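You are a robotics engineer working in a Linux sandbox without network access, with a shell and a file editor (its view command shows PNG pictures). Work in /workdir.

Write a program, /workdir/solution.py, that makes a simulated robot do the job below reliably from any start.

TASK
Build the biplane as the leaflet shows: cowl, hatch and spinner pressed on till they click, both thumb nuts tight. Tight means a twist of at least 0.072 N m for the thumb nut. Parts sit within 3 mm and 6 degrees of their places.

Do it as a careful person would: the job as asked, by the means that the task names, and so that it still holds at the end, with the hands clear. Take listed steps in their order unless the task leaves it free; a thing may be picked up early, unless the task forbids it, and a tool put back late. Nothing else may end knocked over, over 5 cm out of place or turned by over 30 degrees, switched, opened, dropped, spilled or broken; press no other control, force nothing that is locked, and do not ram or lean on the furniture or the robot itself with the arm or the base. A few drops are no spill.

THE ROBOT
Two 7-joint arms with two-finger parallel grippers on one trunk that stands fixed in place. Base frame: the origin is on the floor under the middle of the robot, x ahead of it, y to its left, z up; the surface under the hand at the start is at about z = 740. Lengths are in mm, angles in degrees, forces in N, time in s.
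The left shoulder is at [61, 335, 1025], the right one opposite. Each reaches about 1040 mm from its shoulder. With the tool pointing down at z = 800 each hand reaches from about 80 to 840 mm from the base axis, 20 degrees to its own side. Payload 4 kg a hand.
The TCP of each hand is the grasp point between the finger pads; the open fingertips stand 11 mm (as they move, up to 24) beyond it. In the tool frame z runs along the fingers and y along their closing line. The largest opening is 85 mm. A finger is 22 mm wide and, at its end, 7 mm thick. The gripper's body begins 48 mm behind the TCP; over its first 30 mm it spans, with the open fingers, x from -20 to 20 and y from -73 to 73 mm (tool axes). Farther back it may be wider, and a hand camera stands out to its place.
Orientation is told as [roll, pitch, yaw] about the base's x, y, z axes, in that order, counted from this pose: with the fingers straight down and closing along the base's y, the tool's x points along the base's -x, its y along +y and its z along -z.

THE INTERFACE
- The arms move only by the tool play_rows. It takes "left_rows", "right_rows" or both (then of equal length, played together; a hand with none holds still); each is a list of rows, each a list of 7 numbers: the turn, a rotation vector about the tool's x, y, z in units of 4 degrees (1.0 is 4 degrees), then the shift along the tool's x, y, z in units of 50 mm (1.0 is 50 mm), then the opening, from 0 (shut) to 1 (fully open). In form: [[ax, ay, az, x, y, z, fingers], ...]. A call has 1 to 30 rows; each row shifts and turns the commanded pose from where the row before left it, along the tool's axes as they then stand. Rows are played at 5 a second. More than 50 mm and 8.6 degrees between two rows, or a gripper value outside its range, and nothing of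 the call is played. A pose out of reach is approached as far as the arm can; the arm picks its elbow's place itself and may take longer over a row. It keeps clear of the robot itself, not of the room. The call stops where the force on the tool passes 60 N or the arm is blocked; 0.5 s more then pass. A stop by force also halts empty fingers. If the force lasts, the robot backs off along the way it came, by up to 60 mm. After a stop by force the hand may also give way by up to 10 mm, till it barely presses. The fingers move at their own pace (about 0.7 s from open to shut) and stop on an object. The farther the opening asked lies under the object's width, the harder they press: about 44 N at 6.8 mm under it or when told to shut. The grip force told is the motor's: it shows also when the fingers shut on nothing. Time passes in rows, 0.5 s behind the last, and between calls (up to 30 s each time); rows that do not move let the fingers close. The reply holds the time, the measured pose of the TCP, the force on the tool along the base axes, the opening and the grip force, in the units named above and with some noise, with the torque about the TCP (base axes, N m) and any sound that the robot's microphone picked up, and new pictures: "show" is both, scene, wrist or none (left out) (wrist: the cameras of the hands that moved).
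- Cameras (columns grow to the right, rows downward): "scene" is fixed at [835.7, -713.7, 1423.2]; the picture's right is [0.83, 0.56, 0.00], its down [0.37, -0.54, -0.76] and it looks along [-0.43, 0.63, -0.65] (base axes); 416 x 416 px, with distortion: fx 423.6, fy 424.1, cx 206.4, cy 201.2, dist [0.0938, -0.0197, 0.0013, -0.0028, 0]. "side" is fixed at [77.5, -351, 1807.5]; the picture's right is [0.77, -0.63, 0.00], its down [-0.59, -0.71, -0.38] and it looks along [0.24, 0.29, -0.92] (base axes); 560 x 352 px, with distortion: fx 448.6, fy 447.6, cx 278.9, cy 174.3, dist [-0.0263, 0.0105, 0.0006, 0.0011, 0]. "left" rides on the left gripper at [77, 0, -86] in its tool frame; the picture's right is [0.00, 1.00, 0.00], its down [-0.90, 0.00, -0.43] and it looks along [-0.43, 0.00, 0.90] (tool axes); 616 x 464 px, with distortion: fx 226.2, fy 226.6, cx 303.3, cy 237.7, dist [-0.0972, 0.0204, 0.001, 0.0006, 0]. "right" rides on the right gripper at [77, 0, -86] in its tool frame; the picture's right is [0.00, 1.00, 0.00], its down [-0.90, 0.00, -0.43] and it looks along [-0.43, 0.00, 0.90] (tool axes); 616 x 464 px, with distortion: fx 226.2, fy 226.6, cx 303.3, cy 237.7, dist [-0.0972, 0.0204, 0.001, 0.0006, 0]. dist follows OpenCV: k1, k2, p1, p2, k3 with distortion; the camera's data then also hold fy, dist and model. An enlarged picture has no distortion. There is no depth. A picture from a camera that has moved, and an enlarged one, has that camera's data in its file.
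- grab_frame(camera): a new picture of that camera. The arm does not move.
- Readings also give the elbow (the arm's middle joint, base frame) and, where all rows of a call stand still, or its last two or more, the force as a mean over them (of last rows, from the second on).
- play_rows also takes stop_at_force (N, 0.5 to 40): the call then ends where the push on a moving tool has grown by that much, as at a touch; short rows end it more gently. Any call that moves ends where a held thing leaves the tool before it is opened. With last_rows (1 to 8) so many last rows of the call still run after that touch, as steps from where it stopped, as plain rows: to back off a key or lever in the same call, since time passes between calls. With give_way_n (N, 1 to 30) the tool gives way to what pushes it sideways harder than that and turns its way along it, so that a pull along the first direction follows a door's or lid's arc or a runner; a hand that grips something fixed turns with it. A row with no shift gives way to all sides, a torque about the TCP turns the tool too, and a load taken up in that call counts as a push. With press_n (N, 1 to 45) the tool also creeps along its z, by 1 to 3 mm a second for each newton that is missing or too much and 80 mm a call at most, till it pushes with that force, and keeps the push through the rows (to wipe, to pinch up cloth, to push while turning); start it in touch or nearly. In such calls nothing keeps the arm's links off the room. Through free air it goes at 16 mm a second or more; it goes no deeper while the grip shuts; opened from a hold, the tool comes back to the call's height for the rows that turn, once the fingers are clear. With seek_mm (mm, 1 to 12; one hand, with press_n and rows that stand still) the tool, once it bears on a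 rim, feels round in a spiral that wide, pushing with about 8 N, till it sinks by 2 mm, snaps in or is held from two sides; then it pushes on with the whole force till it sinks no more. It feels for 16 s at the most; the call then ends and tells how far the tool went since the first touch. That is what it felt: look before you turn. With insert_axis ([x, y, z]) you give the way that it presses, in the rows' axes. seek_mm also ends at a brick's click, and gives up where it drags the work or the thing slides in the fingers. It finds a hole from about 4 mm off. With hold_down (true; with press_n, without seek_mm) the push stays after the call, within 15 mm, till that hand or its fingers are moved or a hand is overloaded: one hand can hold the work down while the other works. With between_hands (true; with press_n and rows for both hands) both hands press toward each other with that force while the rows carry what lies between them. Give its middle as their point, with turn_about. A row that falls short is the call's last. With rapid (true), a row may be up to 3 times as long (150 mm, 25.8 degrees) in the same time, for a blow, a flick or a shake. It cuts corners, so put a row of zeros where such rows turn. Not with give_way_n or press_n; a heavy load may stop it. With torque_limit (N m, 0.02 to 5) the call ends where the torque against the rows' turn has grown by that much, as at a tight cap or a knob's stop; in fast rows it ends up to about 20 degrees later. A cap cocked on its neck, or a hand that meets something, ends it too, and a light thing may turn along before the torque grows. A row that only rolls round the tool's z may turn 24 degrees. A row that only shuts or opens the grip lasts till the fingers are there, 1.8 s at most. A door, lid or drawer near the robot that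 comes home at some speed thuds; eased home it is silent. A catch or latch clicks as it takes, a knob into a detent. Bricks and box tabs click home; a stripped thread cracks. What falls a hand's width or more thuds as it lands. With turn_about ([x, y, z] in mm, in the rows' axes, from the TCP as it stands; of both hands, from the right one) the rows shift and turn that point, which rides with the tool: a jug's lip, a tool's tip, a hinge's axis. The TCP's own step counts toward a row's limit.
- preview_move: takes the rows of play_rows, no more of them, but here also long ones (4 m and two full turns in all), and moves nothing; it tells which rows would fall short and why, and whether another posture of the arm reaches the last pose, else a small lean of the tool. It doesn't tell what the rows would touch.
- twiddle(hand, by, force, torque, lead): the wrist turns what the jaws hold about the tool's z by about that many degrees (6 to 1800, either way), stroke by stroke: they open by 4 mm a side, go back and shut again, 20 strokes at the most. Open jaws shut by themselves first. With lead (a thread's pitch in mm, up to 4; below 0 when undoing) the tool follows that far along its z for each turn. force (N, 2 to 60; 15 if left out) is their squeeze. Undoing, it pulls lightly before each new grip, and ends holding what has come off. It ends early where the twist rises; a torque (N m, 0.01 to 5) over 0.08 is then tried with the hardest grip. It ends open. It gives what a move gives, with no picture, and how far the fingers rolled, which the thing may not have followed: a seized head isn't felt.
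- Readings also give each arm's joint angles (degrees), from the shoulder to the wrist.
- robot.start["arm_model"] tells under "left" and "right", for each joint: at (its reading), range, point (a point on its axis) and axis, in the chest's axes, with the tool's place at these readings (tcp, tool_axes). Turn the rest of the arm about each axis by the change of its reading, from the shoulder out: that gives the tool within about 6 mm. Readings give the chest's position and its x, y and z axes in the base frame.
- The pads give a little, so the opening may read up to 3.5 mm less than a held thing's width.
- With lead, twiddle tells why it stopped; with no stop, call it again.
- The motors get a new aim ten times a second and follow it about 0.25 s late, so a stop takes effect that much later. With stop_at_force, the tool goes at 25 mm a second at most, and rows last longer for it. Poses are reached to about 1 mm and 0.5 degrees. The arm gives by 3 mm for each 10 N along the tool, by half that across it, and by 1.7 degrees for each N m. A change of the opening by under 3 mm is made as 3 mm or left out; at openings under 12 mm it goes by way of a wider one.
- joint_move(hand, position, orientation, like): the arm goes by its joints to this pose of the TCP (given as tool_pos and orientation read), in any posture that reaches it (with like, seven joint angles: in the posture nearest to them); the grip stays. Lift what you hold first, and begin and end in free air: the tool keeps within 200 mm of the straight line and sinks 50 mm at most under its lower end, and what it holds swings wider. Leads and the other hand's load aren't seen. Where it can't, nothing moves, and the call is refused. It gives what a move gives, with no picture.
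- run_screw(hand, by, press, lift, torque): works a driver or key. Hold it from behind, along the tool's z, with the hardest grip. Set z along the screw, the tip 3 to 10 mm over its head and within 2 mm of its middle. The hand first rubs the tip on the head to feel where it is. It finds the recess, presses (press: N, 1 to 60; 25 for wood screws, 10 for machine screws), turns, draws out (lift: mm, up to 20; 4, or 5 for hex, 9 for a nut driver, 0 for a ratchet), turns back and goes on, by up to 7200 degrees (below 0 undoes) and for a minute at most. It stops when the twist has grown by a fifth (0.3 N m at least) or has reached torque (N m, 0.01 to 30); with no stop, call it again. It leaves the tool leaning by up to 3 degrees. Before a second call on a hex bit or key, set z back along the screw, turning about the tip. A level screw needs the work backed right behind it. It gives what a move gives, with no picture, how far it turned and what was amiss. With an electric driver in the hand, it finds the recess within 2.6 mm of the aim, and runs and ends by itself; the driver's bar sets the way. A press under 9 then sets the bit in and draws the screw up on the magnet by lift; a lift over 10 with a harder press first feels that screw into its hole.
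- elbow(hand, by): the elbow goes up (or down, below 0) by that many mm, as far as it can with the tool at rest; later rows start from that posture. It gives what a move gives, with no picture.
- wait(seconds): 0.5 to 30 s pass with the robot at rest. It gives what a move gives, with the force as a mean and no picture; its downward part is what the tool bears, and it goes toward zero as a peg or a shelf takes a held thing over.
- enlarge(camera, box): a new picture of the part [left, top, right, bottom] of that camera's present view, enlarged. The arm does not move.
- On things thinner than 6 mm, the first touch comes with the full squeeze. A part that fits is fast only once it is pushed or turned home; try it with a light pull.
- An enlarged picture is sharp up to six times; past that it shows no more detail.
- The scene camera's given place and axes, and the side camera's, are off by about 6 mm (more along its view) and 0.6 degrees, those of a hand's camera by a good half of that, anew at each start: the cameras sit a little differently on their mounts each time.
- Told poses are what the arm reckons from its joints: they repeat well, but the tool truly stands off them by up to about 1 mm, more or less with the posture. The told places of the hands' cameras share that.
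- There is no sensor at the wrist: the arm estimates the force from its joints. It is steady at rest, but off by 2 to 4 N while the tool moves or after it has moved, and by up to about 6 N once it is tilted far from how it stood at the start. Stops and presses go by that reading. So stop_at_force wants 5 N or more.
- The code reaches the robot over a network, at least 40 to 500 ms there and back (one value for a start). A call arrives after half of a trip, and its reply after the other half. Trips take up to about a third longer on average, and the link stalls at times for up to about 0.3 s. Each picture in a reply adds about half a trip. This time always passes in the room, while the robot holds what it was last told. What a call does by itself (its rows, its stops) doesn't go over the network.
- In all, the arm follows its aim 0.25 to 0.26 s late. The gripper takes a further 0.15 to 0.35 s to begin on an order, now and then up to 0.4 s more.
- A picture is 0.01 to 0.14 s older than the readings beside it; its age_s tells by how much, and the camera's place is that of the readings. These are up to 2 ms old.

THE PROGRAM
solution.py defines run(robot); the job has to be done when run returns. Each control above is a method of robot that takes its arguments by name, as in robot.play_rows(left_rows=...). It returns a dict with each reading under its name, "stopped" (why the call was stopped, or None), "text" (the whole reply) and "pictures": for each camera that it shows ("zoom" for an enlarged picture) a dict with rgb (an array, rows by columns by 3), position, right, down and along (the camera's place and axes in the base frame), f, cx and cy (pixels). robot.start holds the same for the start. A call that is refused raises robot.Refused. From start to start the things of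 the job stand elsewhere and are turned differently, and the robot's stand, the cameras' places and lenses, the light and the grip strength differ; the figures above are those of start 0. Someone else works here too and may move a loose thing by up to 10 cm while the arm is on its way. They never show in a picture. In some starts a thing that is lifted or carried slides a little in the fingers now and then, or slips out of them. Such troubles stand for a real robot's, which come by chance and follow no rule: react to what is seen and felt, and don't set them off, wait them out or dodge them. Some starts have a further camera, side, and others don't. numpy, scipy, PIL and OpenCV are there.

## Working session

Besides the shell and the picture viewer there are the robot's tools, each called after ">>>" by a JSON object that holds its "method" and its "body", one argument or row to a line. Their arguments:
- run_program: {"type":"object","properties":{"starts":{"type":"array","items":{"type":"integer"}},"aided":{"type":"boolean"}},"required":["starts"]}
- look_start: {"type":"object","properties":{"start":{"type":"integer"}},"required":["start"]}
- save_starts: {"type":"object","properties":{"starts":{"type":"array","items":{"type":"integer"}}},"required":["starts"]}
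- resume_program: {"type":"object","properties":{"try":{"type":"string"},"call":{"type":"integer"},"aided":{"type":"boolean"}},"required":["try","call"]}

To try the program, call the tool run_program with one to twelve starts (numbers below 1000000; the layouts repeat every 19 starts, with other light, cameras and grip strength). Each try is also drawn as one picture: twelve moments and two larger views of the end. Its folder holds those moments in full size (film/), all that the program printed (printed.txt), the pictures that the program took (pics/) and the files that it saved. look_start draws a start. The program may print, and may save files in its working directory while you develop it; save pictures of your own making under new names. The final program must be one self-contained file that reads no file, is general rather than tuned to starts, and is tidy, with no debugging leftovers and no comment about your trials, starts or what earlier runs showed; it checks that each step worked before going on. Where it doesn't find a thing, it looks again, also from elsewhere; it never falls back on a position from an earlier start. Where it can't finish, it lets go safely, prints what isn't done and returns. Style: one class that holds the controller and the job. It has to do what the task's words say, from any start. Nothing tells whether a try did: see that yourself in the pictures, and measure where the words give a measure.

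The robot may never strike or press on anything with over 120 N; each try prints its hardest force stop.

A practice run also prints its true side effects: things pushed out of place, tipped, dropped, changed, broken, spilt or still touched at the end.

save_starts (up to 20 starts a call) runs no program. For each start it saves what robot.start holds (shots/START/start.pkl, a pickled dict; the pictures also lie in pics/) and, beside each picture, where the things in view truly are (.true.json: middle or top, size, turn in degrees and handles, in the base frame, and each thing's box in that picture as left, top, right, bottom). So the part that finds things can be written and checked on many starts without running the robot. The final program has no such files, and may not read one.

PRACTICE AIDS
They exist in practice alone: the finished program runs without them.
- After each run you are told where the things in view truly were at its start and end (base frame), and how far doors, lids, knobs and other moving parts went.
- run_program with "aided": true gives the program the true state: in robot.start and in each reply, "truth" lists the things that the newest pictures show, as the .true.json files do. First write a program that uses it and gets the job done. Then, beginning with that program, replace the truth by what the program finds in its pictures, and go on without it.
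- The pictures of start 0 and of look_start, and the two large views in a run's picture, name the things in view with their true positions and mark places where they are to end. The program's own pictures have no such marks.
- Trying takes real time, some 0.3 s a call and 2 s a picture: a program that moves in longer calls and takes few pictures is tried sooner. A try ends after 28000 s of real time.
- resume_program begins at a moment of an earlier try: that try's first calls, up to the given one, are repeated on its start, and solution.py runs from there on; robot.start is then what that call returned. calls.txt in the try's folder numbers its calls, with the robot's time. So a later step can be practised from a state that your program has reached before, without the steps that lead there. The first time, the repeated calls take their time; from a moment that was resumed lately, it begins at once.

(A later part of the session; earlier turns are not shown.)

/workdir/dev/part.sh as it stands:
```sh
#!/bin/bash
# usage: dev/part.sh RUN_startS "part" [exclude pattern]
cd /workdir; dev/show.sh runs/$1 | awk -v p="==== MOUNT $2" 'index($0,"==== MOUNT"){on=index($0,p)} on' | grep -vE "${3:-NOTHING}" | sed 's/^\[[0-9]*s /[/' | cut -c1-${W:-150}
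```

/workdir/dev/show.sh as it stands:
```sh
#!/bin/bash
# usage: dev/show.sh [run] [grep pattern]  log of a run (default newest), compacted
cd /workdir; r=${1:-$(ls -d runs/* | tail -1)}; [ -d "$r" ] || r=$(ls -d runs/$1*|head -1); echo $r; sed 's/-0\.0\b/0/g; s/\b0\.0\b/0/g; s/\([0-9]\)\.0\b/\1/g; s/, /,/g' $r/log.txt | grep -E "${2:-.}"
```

>>> {"method": "run_program", "body": {
  "starts": [164,165,166,167,168,169,170,171,172,173,174,175]
}}

```text
start 164: the program ran to its end; ended at 1606 s after 784 calls; force stops 0; side effects: none; picture: runs/041_start164/film.png
truly, at the start (base frame, mm): lower wing middle [593.0, 282.0, 768.0], turned -90.0 degrees; lower wing middle [513.0, -311.0, 768.0], turned -90.0 degrees; wing strut middle [526.0, 120.0, 799.0], turned -90.0 degrees; wing strut middle [526.0, -150.0, 799.0], turned -90.0 degrees; upper wing middle [593.0, -255.0, 768.0], turned -90.0 degrees; tailplane middle [514.0, 290.0, 766.0], turned -90.0 degrees; tail fin middle [595.0, 164.0, 781.0], turned -90.0 degrees; micro receiver middle [317.0, 114.0, 762.0], turned 171.0 degrees; two-cell battery middle [514.0, -193.0, 764.0], turned -141.0 degrees; nose motor middle [387.0, 220.0, 768.0], turned -90.0 degrees; small propeller middle [409.0, 320.0, 782.0], turned -90.0 degrees; thumb nut middle [413.0, -210.0, 758.0], turned 132.0 degrees; thumb nut middle [309.0, -355.0, 758.0], turned -85.0 degrees; top cowl middle [360.0, 337.0, 761.0], turned 149.0 degrees; canopy hatch middle [416.0, -271.0, 766.0], turned -121.0 degrees; spinner cone middle [369.0, -355.0, 781.0], turned -90.0 degrees
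truly, at the end (base frame, mm): lower wing middle [435.0, 61.0, 779.0], turned -90.0 degrees; lower wing middle [435.0, -92.0, 780.0], turned -90.0 degrees; wing strut middle [430.0, 93.0, 822.0], turned -90.0 degrees; wing strut middle [431.0, -124.0, 822.0], turned -90.0 degrees; upper wing middle [436.0, -15.0, 868.0], turned -90.0 degrees; tailplane middle [593.0, -15.0, 814.0], turned -90.0 degrees; tail fin middle [599.0, -15.0, 834.0], turned -90.0 degrees; micro receiver middle [392.0, -15.0, 815.0], turned 90.0 degrees; two-cell battery middle [494.0, -15.0, 813.0], turned 90.0 degrees; nose motor middle [351.0, -15.0, 796.0], turned -90.0 degrees; small propeller middle [339.0, -15.0, 795.0], turned -90.0 degrees; thumb nut middle [430.0, 9.0, 878.0], turned 67.0 degrees; thumb nut middle [430.0, -39.0, 878.0], turned -147.0 degrees; top cowl middle [391.0, -15.0, 821.0], turned 90.0 degrees; canopy hatch middle [494.0, -15.0, 826.0], turned 90.0 degrees; spinner cone middle [326.0, -15.0, 795.0], turned -90.0 degrees
/workdir/runs/041_start164
cowl: the cowl is not where it was
The biplane is built.

start 165: the program ran to its end; ended at 1649 s after 748 calls; force stops 0; side effects: none; picture: runs/041_start165/film.png
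truly, at the start (base frame, mm): lower wing middle [593.0, 431.0, 768.0], turned -90.0 degrees; lower wing middle [513.0, -161.0, 768.0], turned -90.0 degrees; wing strut middle [526.0, 270.0, 799.0], turned -90.0 degrees; wing strut middle [526.0, 0.0, 799.0], turned -90.0 degrees; upper wing middle [593.0, -105.0, 768.0], turned -90.0 degrees; tailplane middle [514.0, 440.0, 766.0], turned -90.0 degrees; tail fin middle [596.0, 314.0, 781.0], turned -90.0 degrees; micro receiver middle [449.0, 505.0, 762.0], turned -3.0 degrees; two-cell battery middle [282.0, -143.0, 764.0], turned 24.0 degrees; nose motor middle [387.0, 370.0, 768.0], turned -90.0 degrees; small propeller middle [409.0, 470.0, 782.0], turned -90.0 degrees; thumb nut middle [470.0, -50.0, 758.0], turned 123.0 degrees; thumb nut middle [378.0, -171.0, 758.0], turned -134.0 degrees; top cowl middle [344.0, 490.0, 761.0], turned -51.0 degrees; canopy hatch middle [375.0, -83.0, 766.0], turned -177.0 degrees; spinner cone middle [369.0, -205.0, 781.0], turned -90.0 degrees
truly, at the end (base frame, mm): lower wing middle [433.0, 212.0, 779.0], turned -89.0 degrees; lower wing middle [435.0, 59.0, 779.0], turned -89.0 degrees; wing strut middle [428.0, 244.0, 822.0], turned -89.0 degrees; wing strut middle [430.0, 26.0, 822.0], turned -89.0 degrees; upper wing middle [434.0, 135.0, 868.0], turned -89.0 degrees; tailplane middle [592.0, 136.0, 814.0], turned -90.0 degrees; tail fin middle [598.0, 136.0, 834.0], turned -90.0 degrees; micro receiver middle [390.0, 135.0, 815.0], turned -90.0 degrees; two-cell battery middle [493.0, 135.0, 813.0], turned -90.0 degrees; nose motor middle [349.0, 134.0, 796.0], turned -90.0 degrees; small propeller middle [337.0, 134.0, 795.0], turned -89.0 degrees; thumb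 nut middle [429.0, 111.0, 878.0], turned 64.0 degrees; thumb nut middle [429.0, 159.0, 878.0], turned 137.0 degrees; top cowl middle [390.0, 135.0, 821.0], turned -90.0 degrees; canopy hatch middle [493.0, 136.0, 826.0], turned 90.0 degrees; spinner cone middle [324.0, 134.0, 795.0], turned -90.0 degrees
/workdir/runs/041_start165
The biplane is built.

start 166: the program ran to its end; ended at 1763 s after 729 calls; force stops 0; side effects: none; picture: runs/041_start166/film.png
truly, at the start (base frame, mm): lower wing middle [593.0, 332.0, 768.0], turned -90.0 degrees; lower wing middle [513.0, -261.0, 768.0], turned -90.0 degrees; wing strut middle [526.0, 170.0, 799.0], turned -90.0 degrees; wing strut middle [526.0, -100.0, 799.0], turned -90.0 degrees; upper wing middle [593.0, -205.0, 768.0], turned -90.0 degrees; tailplane middle [514.0, 340.0, 766.0], turned -90.0 degrees; tail fin middle [595.0, 214.0, 781.0], turned -90.0 degrees; micro receiver middle [378.0, 366.0, 762.0], turned -38.0 degrees; two-cell battery middle [435.0, -254.0, 764.0], turned 97.0 degrees; nose motor middle [387.0, 270.0, 768.0], turned -90.0 degrees; small propeller middle [409.0, 370.0, 782.0], turned -90.0 degrees; thumb nut middle [396.0, -166.0, 758.0], turned -56.0 degrees; thumb nut middle [334.0, -235.0, 758.0], turned -109.0 degrees; top cowl middle [326.0, 93.0, 761.0], turned 0.0 degrees; canopy hatch middle [328.0, -175.0, 766.0], turned 111.0 degrees; spinner cone middle [369.0, -305.0, 781.0], turned -90.0 degrees
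truly, at the end (base frame, mm): lower wing middle [436.0, 114.0, 779.0], turned -90.0 degrees; lower wing middle [436.0, -40.0, 780.0], turned -90.0 degrees; wing strut middle [431.0, 146.0, 822.0], turned -90.0 degrees; wing strut middle [432.0, -71.0, 823.0], turned -90.0 degrees; upper wing middle [436.0, 38.0, 868.0], turned -90.0 degrees; tailplane middle [594.0, 38.0, 815.0], turned -90.0 degrees; tail fin middle [599.0, 38.0, 835.0], turned -90.0 degrees; micro receiver middle [392.0, 37.0, 815.0], turned -90.0 degrees; two-cell battery middle [495.0, 38.0, 813.0], turned 90.0 degrees; nose motor middle [351.0, 37.0, 796.0], turned -90.0 degrees; small propeller middle [339.0, 37.0, 796.0], turned -90.0 degrees; thumb nut middle [431.0, 62.0, 879.0], turned 56.0 degrees; thumb nut middle [431.0, 14.0, 879.0], turned -139.0 degrees; top cowl middle [392.0, 37.0, 822.0], turned 91.0 degrees; canopy hatch middle [495.0, 38.0, 826.0], turned 90.0 degrees; spinner cone middle [326.0, 37.0, 796.0], turned -90.0 degrees
/workdir/runs/041_start166
The biplane is built.

start 167: the program ran to its end; ended at 1480 s after 708 calls; force stops 0; side effects: none; picture: runs/041_start167/film.png
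truly, at the start (base frame, mm): lower wing middle [643.0, 331.0, 768.0], turned -90.0 degrees; lower wing middle [563.0, -261.0, 768.0], turned -90.0 degrees; wing strut middle [576.0, 170.0, 799.0], turned -90.0 degrees; wing strut middle [576.0, -100.0, 799.0], turned -90.0 degrees; upper wing middle [643.0, -205.0, 768.0], turned -90.0 degrees; tailplane middle [564.0, 340.0, 766.0], turned -90.0 degrees; tail fin middle [646.0, 214.0, 781.0], turned -90.0 degrees; micro receiver middle [339.0, 103.0, 762.0], turned -92.0 degrees; two-cell battery middle [355.0, -141.0, 764.0], turned 8.0 degrees; nose motor middle [437.0, 270.0, 768.0], turned -90.0 degrees; small propeller middle [459.0, 370.0, 782.0], turned -90.0 degrees; thumb nut middle [397.0, -292.0, 758.0], turned 141.0 degrees; thumb nut middle [488.0, -299.0, 758.0], turned 6.0 degrees; top cowl middle [384.0, 194.0, 761.0], turned 177.0 degrees; canopy hatch middle [509.0, -113.0, 766.0], turned 110.0 degrees; spinner cone middle [419.0, -305.0, 781.0], turned -90.0 degrees
truly, at the end (base frame, mm): lower wing middle [484.0, 113.0, 779.0], turned -90.0 degrees; lower wing middle [485.0, -40.0, 780.0], turned -90.0 degrees; wing strut middle [479.0, 146.0, 822.0], turned -90.0 degrees; wing strut middle [481.0, -72.0, 822.0], turned -90.0 degrees; upper wing middle [485.0, 37.0, 868.0], turned -90.0 degrees; tailplane middle [643.0, 38.0, 814.0], turned -90.0 degrees; tail fin middle [648.0, 38.0, 834.0], turned -90.0 degrees; micro receiver middle [441.0, 37.0, 815.0], turned -90.0 degrees; two-cell battery middle [544.0, 38.0, 813.0], turned -90.0 degrees; nose motor middle [400.0, 36.0, 796.0], turned -90.0 degrees; small propeller middle [388.0, 36.0, 795.0], turned -89.0 degrees; thumb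 nut middle [480.0, 61.0, 878.0], turned 10.0 degrees; thumb nut middle [480.0, 13.0, 878.0], turned 121.0 degrees; top cowl middle [441.0, 37.0, 821.0], turned 90.0 degrees; canopy hatch middle [544.0, 37.0, 826.0], turned 90.0 degrees; spinner cone middle [375.0, 36.0, 795.0], turned -90.0 degrees
/workdir/runs/041_start167
The biplane is built.

start 168: the program ran to its end; ended at 1687 s after 693 calls; force stops 0; side effects: none; picture: runs/041_start168/film.png
truly, at the start (base frame, mm): lower wing middle [643.0, 331.0, 768.0], turned -90.0 degrees; lower wing middle [563.0, -261.0, 768.0], turned -90.0 degrees; wing strut middle [576.0, 170.0, 799.0], turned -90.0 degrees; wing strut middle [576.0, -100.0, 799.0], turned -90.0 degrees; upper wing middle [643.0, -205.0, 768.0], turned -90.0 degrees; tailplane middle [564.0, 340.0, 766.0], turned -90.0 degrees; tail fin middle [646.0, 214.0, 781.0], turned -90.0 degrees; micro receiver middle [338.0, 10.0, 762.0], turned -142.0 degrees; two-cell battery middle [352.0, -146.0, 764.0], turned -29.0 degrees; nose motor middle [437.0, 270.0, 768.0], turned -90.0 degrees; small propeller middle [459.0, 370.0, 782.0], turned -90.0 degrees; thumb nut middle [345.0, -286.0, 758.0], turned 54.0 degrees; thumb nut middle [482.0, -251.0, 758.0], turned 41.0 degrees; top cowl middle [634.0, 144.0, 761.0], turned -1.0 degrees; canopy hatch middle [347.0, -211.0, 766.0], turned 14.0 degrees; spinner cone middle [419.0, -305.0, 781.0], turned -90.0 degrees
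truly, at the end (base frame, mm): lower wing middle [484.0, 113.0, 779.0], turned -90.0 degrees; lower wing middle [484.0, -39.0, 779.0], turned -90.0 degrees; wing strut middle [478.0, 146.0, 822.0], turned -90.0 degrees; wing strut middle [479.0, -72.0, 822.0], turned -90.0 degrees; upper wing middle [484.0, 37.0, 868.0], turned -90.0 degrees; tailplane middle [642.0, 37.0, 814.0], turned -89.0 degrees; tail fin middle [647.0, 37.0, 834.0], turned -90.0 degrees; micro receiver middle [440.0, 37.0, 815.0], turned 90.0 degrees; two-cell battery middle [543.0, 37.0, 813.0], turned -90.0 degrees; nose motor middle [399.0, 37.0, 796.0], turned -90.0 degrees; small propeller middle [387.0, 37.0, 795.0], turned -90.0 degrees; thumb nut middle [479.0, 61.0, 878.0], turned 45.0 degrees; thumb nut middle [479.0, 13.0, 878.0], turned -12.0 degrees; top cowl middle [440.0, 37.0, 821.0], turned -90.0 degrees; canopy hatch middle [543.0, 37.0, 826.0], turned -90.0 degrees; spinner cone middle [374.0, 37.0, 795.0], turned -90.0 degrees
/workdir/runs/041_start168
The biplane is built.

start 169: the program ran to its end; ended at 1982 s after 827 calls; force stops 0; side effects: none; picture: runs/041_start169/film.png
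truly, at the start (base frame, mm): lower wing middle [593.0, 282.0, 768.0], turned -90.0 degrees; lower wing middle [513.0, -311.0, 768.0], turned -90.0 degrees; wing strut middle [526.0, 120.0, 799.0], turned -90.0 degrees; wing strut middle [526.0, -150.0, 799.0], turned -90.0 degrees; upper wing middle [593.0, -255.0, 768.0], turned -90.0 degrees; tailplane middle [514.0, 290.0, 766.0], turned -90.0 degrees; tail fin middle [595.0, 164.0, 781.0], turned -90.0 degrees; micro receiver middle [356.0, -105.0, 762.0], turned 58.0 degrees; two-cell battery middle [382.0, -177.0, 764.0], turned -82.0 degrees; nose motor middle [387.0, 220.0, 768.0], turned -90.0 degrees; small propeller middle [409.0, 320.0, 782.0], turned -90.0 degrees; thumb nut middle [315.0, -376.0, 758.0], turned -162.0 degrees; thumb nut middle [338.0, -284.0, 758.0], turned 111.0 degrees; top cowl middle [296.0, -91.0, 761.0], turned 30.0 degrees; canopy hatch middle [308.0, -200.0, 766.0], turned -127.0 degrees; spinner cone middle [369.0, -355.0, 781.0], turned -90.0 degrees
truly, at the end (base frame, mm): lower wing middle [436.0, 63.0, 779.0], turned -91.0 degrees; lower wing middle [435.0, -90.0, 780.0], turned -90.0 degrees; wing strut middle [431.0, 95.0, 822.0], turned -90.0 degrees; wing strut middle [431.0, -123.0, 822.0], turned -90.0 degrees; upper wing middle [436.0, -14.0, 868.0], turned -90.0 degrees; tailplane middle [594.0, -13.0, 814.0], turned -90.0 degrees; tail fin middle [599.0, -13.0, 834.0], turned -90.0 degrees; micro receiver middle [392.0, -13.0, 815.0], turned -90.0 degrees; two-cell battery middle [495.0, -13.0, 813.0], turned -90.0 degrees; nose motor middle [351.0, -14.0, 796.0], turned -90.0 degrees; small propeller middle [339.0, -14.0, 795.0], turned -90.0 degrees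; thumb nut middle [430.0, -37.0, 879.0], turned -39.0 degrees; thumb nut middle [430.0, 11.0, 878.0], turned 76.0 degrees; top cowl middle [391.0, -14.0, 821.0], turned -90.0 degrees; canopy hatch middle [494.0, -13.0, 826.0], turned 90.0 degrees; spinner cone middle [326.0, -14.0, 795.0], turned -90.0 degrees
/workdir/runs/041_start169
cowl: the cowl slipped out of the fingers
The biplane is built.

start 170: the program ran to its end; ended at 1656 s after 738 calls; force stops 0; side effects: none; picture: runs/041_start170/film.png
truly, at the start (base frame, mm): lower wing middle [593.0, 282.0, 768.0], turned -90.0 degrees; lower wing middle [513.0, -311.0, 768.0], turned -90.0 degrees; wing strut middle [526.0, 120.0, 799.0], turned -90.0 degrees; wing strut middle [526.0, -150.0, 799.0], turned -90.0 degrees; upper wing middle [593.0, -255.0, 768.0], turned -90.0 degrees; tailplane middle [514.0, 290.0, 766.0], turned -90.0 degrees; tail fin middle [595.0, 164.0, 781.0], turned -90.0 degrees; micro receiver middle [458.0, 173.0, 762.0], turned -38.0 degrees; two-cell battery middle [505.0, -198.0, 764.0], turned -18.0 degrees; nose motor middle [387.0, 220.0, 768.0], turned -90.0 degrees; small propeller middle [409.0, 320.0, 782.0], turned -90.0 degrees; thumb nut middle [288.0, -223.0, 758.0], turned 57.0 degrees; thumb nut middle [439.0, -185.0, 758.0], turned 12.0 degrees; top cowl middle [531.0, 400.0, 759.0], turned 147.0 degrees; canopy hatch middle [348.0, -172.0, 766.0], turned -112.0 degrees; spinner cone middle [369.0, -355.0, 781.0], turned -90.0 degrees
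truly, at the end (base frame, mm): lower wing middle [432.0, 62.0, 779.0], turned -89.0 degrees; lower wing middle [434.0, -91.0, 779.0], turned -89.0 degrees; wing strut middle [427.0, 94.0, 822.0], turned -89.0 degrees; wing strut middle [430.0, -123.0, 822.0], turned -89.0 degrees; upper wing middle [434.0, -15.0, 868.0], turned -89.0 degrees; tailplane middle [591.0, -14.0, 814.0], turned -90.0 degrees; tail fin middle [597.0, -14.0, 834.0], turned -90.0 degrees; micro receiver middle [390.0, -15.0, 815.0], turned -90.0 degrees; two-cell battery middle [493.0, -14.0, 813.0], turned -90.0 degrees; nose motor middle [349.0, -15.0, 796.0], turned -90.0 degrees; small propeller middle [337.0, -15.0, 795.0], turned -90.0 degrees; thumb nut middle [428.0, 10.0, 878.0], turned 150.0 degrees; thumb nut middle [429.0, -38.0, 878.0], turned -58.0 degrees; top cowl middle [390.0, -15.0, 821.0], turned 90.0 degrees; canopy hatch middle [493.0, -14.0, 826.0], turned 90.0 degrees; spinner cone middle [324.0, -15.0, 795.0], turned -90.0 degrees
/workdir/runs/041_start170
The biplane is built.

start 171: the program ran to its end; ended at 2020 s after 824 calls; force stops 0; side effects: none; picture: runs/041_start171/film.png
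truly, at the start (base frame, mm): lower wing middle [543.0, 232.0, 768.0], turned -90.0 degrees; lower wing middle [463.0, -361.0, 768.0], turned -90.0 degrees; wing strut middle [476.0, 70.0, 799.0], turned -90.0 degrees; wing strut middle [476.0, -200.0, 799.0], turned -90.0 degrees; upper wing middle [543.0, -305.0, 768.0], turned -90.0 degrees; tailplane middle [464.0, 240.0, 766.0], turned -90.0 degrees; tail fin middle [545.0, 114.0, 781.0], turned -90.0 degrees; micro receiver middle [249.0, 130.0, 762.0], turned 160.0 degrees; two-cell battery middle [358.0, -392.0, 764.0], turned -167.0 degrees; nose motor middle [337.0, 170.0, 768.0], turned -90.0 degrees; small propeller middle [359.0, 270.0, 782.0], turned -90.0 degrees; thumb nut middle [276.0, -262.0, 758.0], turned 121.0 degrees; thumb nut middle [285.0, -307.0, 758.0], turned 47.0 degrees; top cowl middle [555.0, 23.0, 761.0], turned -97.0 degrees; canopy hatch middle [378.0, -231.0, 766.0], turned -68.0 degrees; spinner cone middle [319.0, -405.0, 781.0], turned -90.0 degrees
truly, at the end (base frame, mm): lower wing middle [384.0, 10.0, 779.0], turned -90.0 degrees; lower wing middle [385.0, -144.0, 779.0], turned -90.0 degrees; wing strut middle [379.0, 42.0, 822.0], turned -90.0 degrees; wing strut middle [380.0, -176.0, 822.0], turned -90.0 degrees; upper wing middle [384.0, -67.0, 868.0], turned -90.0 degrees; tailplane middle [542.0, -67.0, 814.0], turned -91.0 degrees; tail fin middle [548.0, -67.0, 834.0], turned -90.0 degrees; micro receiver middle [341.0, -67.0, 815.0], turned 90.0 degrees; two-cell battery middle [444.0, -67.0, 813.0], turned 90.0 degrees; nose motor middle [300.0, -67.0, 796.0], turned -90.0 degrees; small propeller middle [288.0, -67.0, 795.0], turned -91.0 degrees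; thumb nut middle [379.0, -43.0, 878.0], turned 75.0 degrees; thumb nut middle [379.0, -91.0, 878.0], turned -11.0 degrees; top cowl middle [340.0, -67.0, 821.0], turned 90.0 degrees; canopy hatch middle [443.0, -67.0, 826.0], turned -90.0 degrees; spinner cone middle [275.0, -67.0, 795.0], turned -90.0 degrees
/workdir/runs/041_start171
spinner: the spinner is not home yet
The biplane is built.

start 172: the program ran to its end; ended at 2336 s after 888 calls; force stops 0; side effects: none; picture: runs/041_start172/film.png
truly, at the start (base frame, mm): lower wing middle [593.0, 282.0, 768.0], turned -90.0 degrees; lower wing middle [513.0, -311.0, 768.0], turned -90.0 degrees; wing strut middle [526.0, 120.0, 799.0], turned -90.0 degrees; wing strut middle [526.0, -150.0, 799.0], turned -90.0 degrees; upper wing middle [593.0, -255.0, 768.0], turned -90.0 degrees; tailplane middle [514.0, 290.0, 766.0], turned -90.0 degrees; tail fin middle [595.0, 164.0, 781.0], turned -90.0 degrees; micro receiver middle [367.0, 322.0, 762.0], turned -94.0 degrees; two-cell battery middle [310.0, -184.0, 764.0], turned -42.0 degrees; nose motor middle [387.0, 220.0, 768.0], turned -90.0 degrees; small propeller middle [409.0, 320.0, 782.0], turned -90.0 degrees; thumb nut middle [458.0, -301.0, 758.0], turned 127.0 degrees; thumb nut middle [408.0, -364.0, 758.0], turned 174.0 degrees; top cowl middle [347.0, -110.0, 761.0], turned 33.0 degrees; canopy hatch middle [389.0, -184.0, 766.0], turned -116.0 degrees; spinner cone middle [369.0, -355.0, 781.0], turned -90.0 degrees
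truly, at the end (base frame, mm): lower wing middle [435.0, 64.0, 779.0], turned -91.0 degrees; lower wing middle [434.0, -90.0, 779.0], turned -90.0 degrees; wing strut middle [430.0, 95.0, 822.0], turned -91.0 degrees; wing strut middle [429.0, -122.0, 822.0], turned -91.0 degrees; upper wing middle [434.0, -14.0, 868.0], turned -91.0 degrees; tailplane middle [593.0, -12.0, 814.0], turned -90.0 degrees; tail fin middle [598.0, -12.0, 834.0], turned -90.0 degrees; micro receiver middle [391.0, -14.0, 815.0], turned 90.0 degrees; two-cell battery middle [494.0, -13.0, 813.0], turned -90.0 degrees; nose motor middle [350.0, -14.0, 796.0], turned -90.0 degrees; small propeller middle [338.0, -14.0, 795.0], turned -90.0 degrees; thumb nut middle [430.0, -37.0, 878.0], turned 76.0 degrees; thumb nut middle [429.0, 11.0, 878.0], turned 154.0 degrees; top cowl middle [390.0, -13.0, 821.0], turned -90.0 degrees; canopy hatch middle [493.0, -13.0, 826.0], turned 90.0 degrees; spinner cone middle [325.0, -14.0, 795.0], turned -89.0 degrees
/workdir/runs/041_start172
spinner: the spinner lies askew in the fingers
tailplane: the tailplane slipped out of the fingers
tailplane: the tailplane is unclear in the fingers
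The biplane is built.

start 173: the program ran to its end; ended at 1843 s after 784 calls; force stops 0; side effects: none; picture: runs/041_start173/film.png
truly, at the start (base frame, mm): lower wing middle [593.0, 232.0, 768.0], turned -90.0 degrees; lower wing middle [513.0, -361.0, 768.0], turned -90.0 degrees; wing strut middle [526.0, 70.0, 799.0], turned -90.0 degrees; wing strut middle [526.0, -200.0, 799.0], turned -90.0 degrees; upper wing middle [593.0, -305.0, 768.0], turned -90.0 degrees; tailplane middle [514.0, 240.0, 766.0], turned -90.0 degrees; tail fin middle [595.0, 114.0, 781.0], turned -90.0 degrees; micro receiver middle [464.0, 243.0, 762.0], turned -99.0 degrees; two-cell battery middle [445.0, -238.0, 764.0], turned 111.0 degrees; nose motor middle [387.0, 170.0, 768.0], turned -90.0 degrees; small propeller middle [409.0, 270.0, 782.0], turned -90.0 degrees; thumb nut middle [500.0, -244.0, 758.0], turned 62.0 degrees; thumb nut middle [295.0, -221.0, 758.0], turned 51.0 degrees; top cowl middle [525.0, 143.0, 761.0], turned -97.0 degrees; canopy hatch middle [326.0, -342.0, 766.0], turned -170.0 degrees; spinner cone middle [369.0, -405.0, 781.0], turned -90.0 degrees
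truly, at the end (base frame, mm): lower wing middle [434.0, 13.0, 779.0], turned -90.0 degrees; lower wing middle [435.0, -139.0, 779.0], turned -90.0 degrees; wing strut middle [429.0, 45.0, 822.0], turned -90.0 degrees; wing strut middle [430.0, -172.0, 822.0], turned -90.0 degrees; upper wing middle [434.0, -64.0, 868.0], turned -90.0 degrees; tailplane middle [592.0, -62.0, 814.0], turned -90.0 degrees; tail fin middle [598.0, -62.0, 834.0], turned -90.0 degrees; micro receiver middle [391.0, -63.0, 815.0], turned 91.0 degrees; two-cell battery middle [493.0, -62.0, 813.0], turned 91.0 degrees; nose motor middle [350.0, -64.0, 796.0], turned -90.0 degrees; small propeller middle [338.0, -64.0, 795.0], turned -89.0 degrees; thumb nut middle [429.0, -87.0, 878.0], turned 5.0 degrees; thumb nut middle [429.0, -39.0, 878.0], turned 172.0 degrees; top cowl middle [390.0, -63.0, 821.0], turned 90.0 degrees; canopy hatch middle [493.0, -63.0, 826.0], turned 91.0 degrees; spinner cone middle [325.0, -64.0, 795.0], turned -90.0 degrees
/workdir/runs/041_start173
receiver: the fingers missed the receiver
The biplane is built.

start 174: the program ran to its end; ended at 2717 s after 1221 calls; force stops 0; side effects: none; picture: runs/041_start174/film.png
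truly, at the start (base frame, mm): lower wing middle [593.0, 332.0, 768.0], turned -90.0 degrees; lower wing middle [513.0, -261.0, 768.0], turned -90.0 degrees; wing strut middle [526.0, 170.0, 799.0], turned -90.0 degrees; wing strut middle [526.0, -100.0, 799.0], turned -90.0 degrees; upper wing middle [593.0, -205.0, 768.0], turned -90.0 degrees; tailplane middle [514.0, 340.0, 766.0], turned -90.0 degrees; tail fin middle [595.0, 214.0, 781.0], turned -90.0 degrees; micro receiver middle [367.0, 323.0, 762.0], turned 7.0 degrees; two-cell battery middle [466.0, -109.0, 764.0], turned -52.0 degrees; nose motor middle [387.0, 270.0, 768.0], turned -90.0 degrees; small propeller middle [409.0, 370.0, 782.0], turned -90.0 degrees; thumb nut middle [332.0, -195.0, 758.0], turned -56.0 degrees; thumb nut middle [369.0, -325.0, 758.0], turned 12.0 degrees; top cowl middle [330.0, 90.0, 761.0], turned -98.0 degrees; canopy hatch middle [393.0, -157.0, 766.0], turned -158.0 degrees; spinner cone middle [369.0, -305.0, 781.0], turned -90.0 degrees
truly, at the end (base frame, mm): lower wing middle [436.0, 111.0, 780.0], turned -90.0 degrees; lower wing middle [436.0, -42.0, 779.0], turned -90.0 degrees; wing strut middle [432.0, 143.0, 822.0], turned -90.0 degrees; wing strut middle [431.0, -74.0, 822.0], turned -90.0 degrees; upper wing middle [436.0, 34.0, 868.0], turned -90.0 degrees; tailplane middle [594.0, 35.0, 814.0], turned -90.0 degrees; tail fin middle [599.0, 35.0, 834.0], turned -90.0 degrees; micro receiver middle [392.0, 35.0, 815.0], turned -90.0 degrees; two-cell battery middle [495.0, 35.0, 813.0], turned -90.0 degrees; nose motor middle [351.0, 35.0, 796.0], turned -90.0 degrees; small propeller middle [339.0, 35.0, 795.0], turned -90.0 degrees; thumb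 nut middle [431.0, 59.0, 878.0], turned 41.0 degrees; thumb nut middle [430.0, 11.0, 878.0], turned -85.0 degrees; top cowl middle [391.0, 35.0, 821.0], turned -90.0 degrees; canopy hatch middle [494.0, 35.0, 826.0], turned -90.0 degrees; spinner cone middle [326.0, 35.0, 795.0], turned -89.0 degrees
/workdir/runs/041_start174
hatch: the hatch slipped out of the fingers
hatch: the fingers met something on their way to the hatch
hatch: the fingers met something on their way to the hatch
hatch: the fingers met something on their way to the hatch
hatch: the hatch slipped out of the fingers
spinner: the spinner lies askew in the fingers
The biplane is built.

start 175: the program ran to its end; ended at 2144 s after 993 calls; force stops 0; side effects: none; picture: runs/041_start175/film.png
truly, at the start (base frame, mm): lower wing middle [593.0, 432.0, 768.0], turned -90.0 degrees; lower wing middle [513.0, -161.0, 768.0], turned -90.0 degrees; wing strut middle [526.0, 270.0, 799.0], turned -90.0 degrees; wing strut middle [526.0, 0.0, 799.0], turned -90.0 degrees; upper wing middle [593.0, -105.0, 768.0], turned -90.0 degrees; tailplane middle [514.0, 440.0, 766.0], turned -90.0 degrees; tail fin middle [595.0, 314.0, 781.0], turned -90.0 degrees; micro receiver middle [279.0, 226.0, 762.0], turned -15.0 degrees; two-cell battery middle [423.0, -78.0, 764.0], turned 139.0 degrees; nose motor middle [387.0, 370.0, 768.0], turned -90.0 degrees; small propeller middle [409.0, 470.0, 782.0], turned -90.0 degrees; thumb nut middle [252.0, -63.0, 746.0], turned 169.0 degrees; thumb nut middle [469.0, -48.0, 758.0], turned -7.0 degrees; top cowl middle [447.0, 533.0, 761.0], turned -117.0 degrees; canopy hatch middle [317.0, -166.0, 766.0], turned 100.0 degrees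; spinner cone middle [369.0, -205.0, 781.0], turned -90.0 degrees
truly, at the end (base frame, mm): lower wing middle [431.0, 214.0, 779.0], turned -88.0 degrees; lower wing middle [435.0, 60.0, 779.0], turned -89.0 degrees; wing strut middle [424.0, 246.0, 822.0], turned -88.0 degrees; wing strut middle [431.0, 28.0, 822.0], turned -88.0 degrees; upper wing middle [433.0, 137.0, 868.0], turned -88.0 degrees; tailplane middle [591.0, 137.0, 814.0], turned -90.0 degrees; tail fin middle [597.0, 138.0, 834.0], turned -90.0 degrees; micro receiver middle [389.0, 137.0, 815.0], turned -90.0 degrees; two-cell battery middle [492.0, 137.0, 813.0], turned 90.0 degrees; nose motor middle [348.0, 136.0, 796.0], turned -90.0 degrees; small propeller middle [337.0, 136.0, 795.0], turned -90.0 degrees; thumb nut middle [428.0, 113.0, 878.0], turned -63.0 degrees; thumb nut middle [428.0, 161.0, 878.0], turned -19.0 degrees; top cowl middle [389.0, 136.0, 821.0], turned 91.0 degrees; canopy hatch middle [492.0, 137.0, 826.0], turned 90.0 degrees; spinner cone middle [323.0, 136.0, 795.0], turned -90.0 degrees
/workdir/runs/041_start175
fin: the fin slipped out of the fingers
left nut: the left nut slipped out of the fingers
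The biplane is built.
```

```bash
cd /workdir
for s in 164 165 166 167 168 169 170 171 172 173 174 175; do echo -n "$s: "; grep -E "==== DONE (left wing|right wing|left strut|right strut|upper wing)" runs/041_start$s/log.txt | sed 's/.*DONE //; s/ True rel seat//; s/, /,/g' | awk '{printf "%s ", $NF}'; echo; done; W=150 dev/part.sh 041_start175 "upper wing" "push|fingers" | tail -22
```

```text
164: [0.2,0.1,-0.2,-1.1,-0.5,0.5] [0.7,-0.1,-0.4,1.2,-0.2,-0.3] [-0.4,0.0,-1.4,-1.5,0.1,1.1] [0.2,-0.1,-1.5,1.2,-0.1,-0.8] [0.1,0.1,0.6,0.2,-0.4,-0.1] 
165: [0.6,0.5,0.5,-1.3,-0.6,0.7] [-0.2,-0.1,0.1,1.1,-0.0,-0.7] [-0.4,0.7,-1.5,-1.5,0.0,0.3] [-1.2,-0.2,-0.9,1.3,-0.0,-0.7] [-0.2,-0.2,1.0,0.1,-0.5,-0.2] 
166: [-0.1,0.4,0.2,-1.3,-0.8,0.8] [0.2,-0.3,-0.4,1.2,-0.3,-0.9] [-1.2,0.7,-1.2,-1.4,-0.1,0.5] [-1.1,-0.3,-1.3,1.4,-0.0,-0.9] [-0.3,0.6,0.6,-0.1,-0.2,-0.1] 
167: [-0.1,0.4,0.3,-1.3,-0.5,0.7] [-0.4,0.0,-0.2,0.7,0.3,-0.7] [-1.0,0.4,-1.6,-1.8,0.1,0.1] [-1.4,-0.0,-0.3,0.9,0.0,-0.9] [0.1,0.4,1.0,-0.0,-0.6,0.0] 
168: [-0.9,0.3,0.2,-1.7,0.0,0.2] [1.0,0.2,-0.3,0.9,0.5,-0.8] [-1.1,0.2,-1.5,-1.7,0.1,0.3] [-0.3,0.4,-0.7,1.3,0.2,-1.0] [-1.0,0.7,0.7,0.1,-0.1,-0.3] 
169: [-0.2,-0.1,1.0,-0.6,-0.9,0.1] [-0.1,-0.5,-0.4,1.5,0.0,-1.1] [-0.3,-0.1,-0.6,-1.1,0.1,0.1] [-1.6,-0.5,-1.6,1.5,0.0,-1.3] [-0.1,-0.2,0.5,0.1,-0.4,0.1] 
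170: [-0.4,0.2,-0.2,-1.6,-0.3,0.1] [0.3,0.0,-0.0,1.0,-0.4,-0.0] [-0.2,0.2,-1.7,-1.7,-0.1,-0.2] [0.1,0.1,-0.9,1.2,-0.1,-0.2] [-0.4,-0.1,0.9,0.1,-0.3,0.3] 
171: [0.3,0.5,0.3,-1.4,-0.8,1.0] [-0.6,0.1,-0.7,1.2,-0.1,-0.4] [-1.1,0.6,-1.4,-1.6,-0.3,0.2] [-1.0,0.2,-1.3,1.3,-0.1,-0.1] [-0.2,-0.1,0.8,0.1,-0.2,-0.1] 
172: [-0.3,0.6,0.5,-1.7,-0.9,0.2] [0.3,0.3,-0.3,0.7,-0.2,-0.8] [-0.5,0.6,-1.7,-1.6,-0.1,0.3] [-0.9,0.6,-0.6,1.2,-0.1,-1.2] [-0.6,0.8,1.2,0.1,-0.4,-0.7] 
173: [-0.1,0.4,-0.3,-1.9,-1.2,0.1] [-1.0,0.7,-0.0,1.5,0.9,0.1] [-0.4,0.5,-2.4,-1.5,0.0,-0.4] [-0.6,0.6,-1.5,1.4,0.1,-0.1] [-0.4,0.9,0.4,-0.2,-0.6,-0.1] 
174: [-0.2,-0.2,-0.0,-1.2,-0.1,0.2] [0.5,-0.2,-0.1,1.5,-0.8,-0.2] [-0.7,-0.1,-1.5,-1.4,-0.1,0.4] [0.3,-0.3,-1.6,1.4,-0.1,0.4] [-0.8,-0.2,0.7,0.1,-0.3,-0.0] 
175: [-0.0,0.1,-0.4,-1.3,-0.4,0.2] [0.3,0.2,-0.6,1.2,0.1,-0.0] [-0.6,0.1,-1.4,-1.4,-0.1,0.4] [0.2,0.2,-1.3,1.5,-0.0,0.2] [-0.5,1.0,0.6,0.0,-0.3,0.2] 
[c719] ==== MOUNT upper wing
[c723] PLAN upper wing right grip [5,0,-4,0,0,90] gap 16 from [159,-240,12,0,0,0] lean 0 to [-0.8,1.5,112,0,0,-0.1] 0.9s
[c727] fit184 upper wing 1.00 doubt 0.11 d [-0.7,0.4,0.3,0,0,0]
[c735] watch True [-58,201,248] [-0.2,-21.9,-90]
[c738] fit185 fuselage 0.99 doubt 0.16 d [0.4,0.5,0,-0.1,-0.4,0.1]
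[c738] fit186 fuselage 0.85 doubt 0.62 d [-0.3,-0.3,0,0,0,-0.2]
[c738] fit187 fuselage 0.86 doubt 0.57 d [-0.7,-0.7,0,0,0.2,-0.2]
[c738] fit188 upper wing 0.89 doubt 0.13 d [0.3,0.3,-1.2,-0.6,-0.2,0.1]
[c739] feed clearance 9
[c748] !! PATH right -1.1 3 load of 7
[c751] RELEASE upper wing rel seat [-1,0.1,1.2,-0.1,-0.3,0]
[c756] fit189 fuselage 0.80 doubt 0.68 d [0.5,-0.2,-0.1,-0.2,0,0.2]
[c756] fit190 fuselage 0.96 doubt 0.58 d [-1.3,-1.3,-0.1,0,0.1,-0.3]
[c756] fit191 fuselage 0.79 doubt 0.50 d [0.4,1,0.1,-0.1,-0.3,0.4]
[c756] fit192 upper wing 1.00 doubt 0.09 d [-0.3,0.6,0.7,0.2,-0.2,0.2]
[c756] ==== DONE upper wing True rel seat [-0.5,1,0.6,0,-0.3,0.2]
[c756] CHECKPOINT before left nut call 756 real 884 cpu 155
```

```bash
cd /workdir; W=150 dev/part.sh 041_start175 "left nut" "push|c[0-9]+ twiddle" | grep -vE "fit[0-9]+ left nut" | tail -40;  W=150 dev/part.sh 041_start175 "right nut" "push|c[0-9]+ twiddle" | grep -vE "fit[0-9]+ right nut" | tail -22
```

```text
[c756] ==== MOUNT left nut
[c760] PLAN left nut right grip [0,0,4,0,0,0] gap 16 from [-39.8,-239.4,0.1,0,0,18.4] lean 0 to [-0.4,25.2,120,0,0,90.1] 0.2s
[c767] fingers right 0 -> 17.5 21.9
   c770 play_rows {'stopped': 'stopped in row 13 (right hand): the held thing left the tool','heard': 'thud'}
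[c771] !! TROUBLE left nut RuntimeError('the left nut slipped out of the fingers')
[c782] fit194 fuselage 0.96 doubt 0.20 d [-0.5,1.9,0.4,-0.1,-0.2,-0.2]
[c782] fit195 fuselage 0.96 doubt 0.16 d [0,0,0.1,0,0,0]
[c782] PLANE [-0.4,1.9,0,0,0,-0.2] True
[c793] rec196 left nut 0.83 [-34.8,-165.1,13.6,28.3,-177.8,0] awk 180 1.2s
[c793] NO PLAN left nut 0.0s
[c794] PLAN left nut right grip [0,0,8,-174,0,47] gap 16 from [-34.8,-165.1,13.6,-179.8,9.3,0] lean 30 to None 0.1s
[c800] fingers right 0 -> 17.1 21.9
[c801] LAY DOWN left nut
[c807] RELEASE left nut at [-33.9,-240.8,13.3,-140,7.3,107.6] awk 105
[c808] fingers right 27.1 -> 27.7 0
[c817] rec199 left nut 0.83 [-30.4,-240.9,8.7,-124.5,6.2,124.3] awk 90 0.9s
[c817] NO PLAN left nut 0.0s
[c818] PLAN left nut right grip [0,0,8,-69,0,166] gap 16 from [-30.4,-240.9,8.7,-124.4,6.1,124.4] lean 45 to None 0.1s
[c824] fingers right 0 -> 17.1 21.9
[c825] LAY DOWN left nut
[c831] RELEASE left nut at [-40.2,-240,0.8,0,0,174.9] awk 0
[c832] fingers right 27.1 -> 27.7 0
[c841] rec201 left nut 0.85 [-40.2,-240,0.6,0,0,23.8] awk 0 1.1s
[c843] PLAN left nut right grip [0,0,4,0,0,0] gap 16 from [-40.2,-240,0.6,0,0,32.8] lean 0 to [-0.3,25.9,120,0,0,89.8] 0.2s
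[c849] fingers right 0 -> 17.9 22
[c855] watch True [30,191,251] [-0.5,-22,-90.1]
[c858] fit203 upper wing 1.00 doubt 0.17 d [0.6,-0.6,-0.3,0,0.2,0.2]
[c858] fit204 upper wing 0.99 doubt 0.34 d [-0.3,-1.4,0.1,0.2,0.1,0]
[c858] fit205 upper wing 0.99 doubt 0.33 d [-0.9,-0.8,0.4,0.2,0.1,-0.2]
[c859] feed clearance 2.83
[c871] fingers left 0 -> 58.1 21.6
[c885] fingers left 76.1 -> 76 0.1
[c889] fit217 upper wing 0.94 doubt 0.22 d [-1.1,-0.7,0,-0.1,0.1,0.8]
[c889] ==== DONE left nut True rel seat [0,0.6,-0.3,-0.7,-0.6,91.3]
[c889] CHECKPOINT before right nut call 889 real 1235 cpu 183
[c907] fingers right 27.1 -> 27.7 0
[c916] rec220 right nut 0.80 [-49.1,-236.5,8.6,12.5,89.4,-12.5] awk 90 8.6s
[c916] NO PLAN right nut 0.0s
[c917] PLAN right nut right grip [2,0,7,-90,0,156] gap 16 from [-49.1,-236.5,8.5,12.5,89.4,-12.5] lean 30 to None 0.1s
[c923] fingers right 0 -> 17.1 21.9
[c924] LAY DOWN right nut
[c930] RELEASE right nut at [-42,-238.7,2.6,2.2,14.7,-16.6] awk 15
[c931] fingers right 27.1 -> 27.7 0
[c941] rec223 right nut 0.83 [-43,-238.3,-0.2,0,0.1,11.7] awk 0 0.8s
[c943] PLAN right nut right grip [0,0,4,0,0,0] gap 16 from [-43,-238.3,-0.2,0,0,11.7] lean 0 to [-1,-23.5,120,0,0,89.8] 0.2s
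[c949] fingers right 0 -> 17.5 21.8
[c955] watch True [29,141,251] [-0.7,-22,-90]
[c958] fit225 upper wing 1.00 doubt 0.08 d [0,0.4,0.2,0.1,0,-0.1]
[c958] fit226 upper wing 0.96 doubt 0.25 d [-0.9,-0.2,0.2,0.3,0.1,-0.3]
[c958] fit227 upper wing 0.96 doubt 0.25 d [-0.9,-0.6,0.1,0.2,0,-0.2]
[c959] feed clearance 2.94
[c971] fingers left 0 -> 58.1 22.2
[c983] fingers left 76.1 -> 76 0
[c987] fit239 upper wing 0.99 doubt 0.22 d [-0.1,-0.3,0.1,0.3,0.1,1.1]
[c987] ==== DONE right nut True rel seat [-0.3,0.6,0.5,-0.3,-0.4,92.1]
[c988] fingers left 82 -> 82.1 0.1
[c993] CHECKPOINT end call 993 real 1620 cpu 210
```

```bash
cd /workdir; W=190 dev/part.sh 041_start174 "hatch" "fit[0-9]+ fuselage|PLANE|cand[0-9]" | cut -c1-175 | head -70
```

```text
[c191] ==== MOUNT hatch
[c196] PLAN hatch right grip [0,0,2,0,0,0] gap 16 from [-35.3,-192.5,0.2,0,0,111.8] lean 0 to [63.7,0.4,60,0,0,0.3] 0.9s
[c199] fit61 hatch 0.83 doubt 0.12 d [0.2,0.1,0.1,0.1,0,-0.1]
[c202] fingers right 0 -> 38.1 44.2
   c205 play_rows {'stopped': 'stopped in row 15 (right hand): the held thing left the tool','heard': 'thud'}
[c206] !! TROUBLE hatch RuntimeError('the hatch slipped out of the fingers')
[c207] fingers right 6 -> 5.9 0
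[c230] rec64 hatch 0.83 [10.5,-101.3,21.4,-131.4,-23.2,9.9] awk 177 21.3s
[c230] NO PLAN hatch 0.0s
[c231] PLAN hatch right grip [0,1,8,91,-91,52] gap 16 from [10.5,-101.3,21.4,-131.4,-23.2,9.9] lean 13 to None 0.1s
[c234] fit65 hatch 0.99 doubt 0.13 d [-0.8,0.2,0.4,-0.1,0,0.1]
[c237] !! TROUBLE hatch RuntimeError('the fingers met something on their way to the hatch')
[c238] fingers right 76.3 -> 76.2 0
[c261] rec68 hatch 0.93 [9.8,-101.1,22.4,-131.1,-23.2,10] awk 177 23.0s
[c272] rec69 cowl 0.81 [-99.6,54.7,0.1,-0.3,-0.2,172.5] awk 0 4.1s
[c283] rec70 left nut 0.84 [-96.1,-230.4,0,0.1,0,25] awk 0 1.4s
[c291] rec71 right nut 0.85 [-58.6,-360.3,-0.1,0.1,0.1,11.8] awk 0 1.0s
[c291] NO PLAN hatch 0.0s
[c292] PLAN hatch right grip [0,3,10,91,-91,52] gap 16 from [9.8,-101.1,22.4,-131.1,-23.2,10] lean 13 to None 0.1s
[c295] fit72 hatch 1.00 doubt 0.08 d [-0.1,0.3,0.1,0,0,0.1]
[c298] !! TROUBLE hatch RuntimeError('the fingers met something on their way to the hatch')
[c299] fingers right 76.3 -> 76.2 0.1
[c322] rec75 hatch 0.93 [9.9,-101.3,22.1,-131.1,-23.3,9.9] awk 177 19.9s
[c333] rec76 cowl 0.80 [-99.6,54.4,0.1,-0.1,-0.2,-7.4] awk 0 16.8s
[c344] rec77 left nut 0.84 [-96,-230.5,0,0.1,0.1,6.6] awk 0 1.2s
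[c352] rec78 right nut 0.85 [-58.6,-360.3,0.3,0,0,12.4] awk 0 1.0s
[c352] NO PLAN hatch 0.0s
[c353] PLAN hatch right grip [0,3,10,91,-91,52] gap 16 from [9.9,-101.3,22.1,-131.1,-23.3,9.9] lean 13 to None 0.1s
[c356] fit79 hatch 1.00 doubt 0.10 d [-0.1,0.4,0.3,-0.1,0,0]
[c359] !! TROUBLE hatch RuntimeError('the fingers met something on their way to the hatch')
[c360] fingers right 76.3 -> 76.2 0.1
[c360] !! PATH right -1.03 1 hand of 6
[c383] rec82 hatch 0.92 [9.6,-101.2,23.2,-129.9,-23,10.1] awk 176 17.0s
[c394] rec83 cowl 0.80 [-99.6,54.6,0.2,0.3,-0.3,-7.2] awk 1 3.2s
[c405] rec84 left nut 0.86 [-96.2,-230.4,-0.1,0.1,0.1,12.8] awk 0 1.0s
[c413] rec85 right nut 0.82 [-58.6,-360.7,0.2,0,0,24.6] awk 0 1.2s
[c413] NO PLAN hatch 0.0s
[c414] PLAN hatch right grip [0,4,12,101,-101,42] gap 16 from [9.6,-101.2,23.2,-129.9,-23,10.1] lean 3 to None 0.1s
[c417] fit86 hatch 0.84 doubt 0.14 d [0.3,-0.1,0,-0.1,0,-0.2]
[c420] fingers right 0 -> 54 43.6
[c421] LAY DOWN hatch
[c427] push stopped left [0,0,-6.7] dF [0,1,0] w 54
[c427] RELEASE hatch at [-15.5,-252.3,23.7,-104,-18.2,14.1] awk 163
[c428] fingers right 64 -> 64.8 0.1
[c438] rec87 hatch 0.81 [-33.7,-201.9,22.3,-26.5,155.4,-68.8] awk 177 24.3s
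[c438] NO PLAN hatch 0.0s
[c439] PLAN hatch right grip [0,4,10,91,91,-52] gap 16 from [-33.7,-201.9,22.3,-26.5,155.4,-68.8] lean 12 to None 0.1s
[c442] fit88 hatch 1.00 doubt 0.20 d [0.2,-0.3,0,0,0,0]
[c445] fingers right 0 -> 54 44
[c446] LAY DOWN hatch
   c449 play_rows {'stopped': 'stopped in row 22 (right hand): the held thing left the tool'}
[c450] !! TROUBLE hatch RuntimeError('the hatch slipped out of the fingers')
[c451] fingers right 6 -> 5.9 0
[c452] UNWIND right False [93.6,64,87.6,110.8,-38.4,64.2,-65.6]
[c474] rec91 hatch 0.89 [-19.3,-242.5,22.7,-26.4,155.7,-68.5] awk 177 20.8s
[c474] NO PLAN hatch 0.0s
[c475] PLAN hatch right grip [0,4,12,101,101,-42] gap 16 from [-19.3,-242.5,22.7,-26.4,155.7,-68.5] lean 3 to None 0.1s
[c478] fit92 hatch 0.93 doubt 0.12 d [0.4,0,0,-0.1,0,0.2]
[c481] fingers right 0 -> 54 44
[c482] LAY DOWN hatch
[c488] push stopped left [-0.3,0.3,-5.5] dF [2,1,2] w 54
[c488] RELEASE hatch at [-24.2,-227.6,20.5,-19.7,116.9,-116.8] awk 150
[c489] fingers right 64 -> 64.8 0.1
[c499] rec93 hatch 0.83 [-5.1,-284.8,22.4,-131.3,-21.6,9.4] awk 177 16.8s
[c499] UNWIND right False [154.6,-44.4,92.1,104.6,45.6,78.4,16]
[c503] NO PLAN hatch 0.0s
[c504] PLAN hatch right grip [0,5,9,80,80,-62] gap 16 from [-5.1,-284.8,22.4,-131.3,-21.6,9.4] lean 28 to None 0.1s
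[c508] fit94 hatch 0.95 doubt 0.28 d [0.5,0.2,0,0,0,-0.3]
[c511] fingers right 0 -> 54 43.8
[c512] LAY DOWN hatch
```

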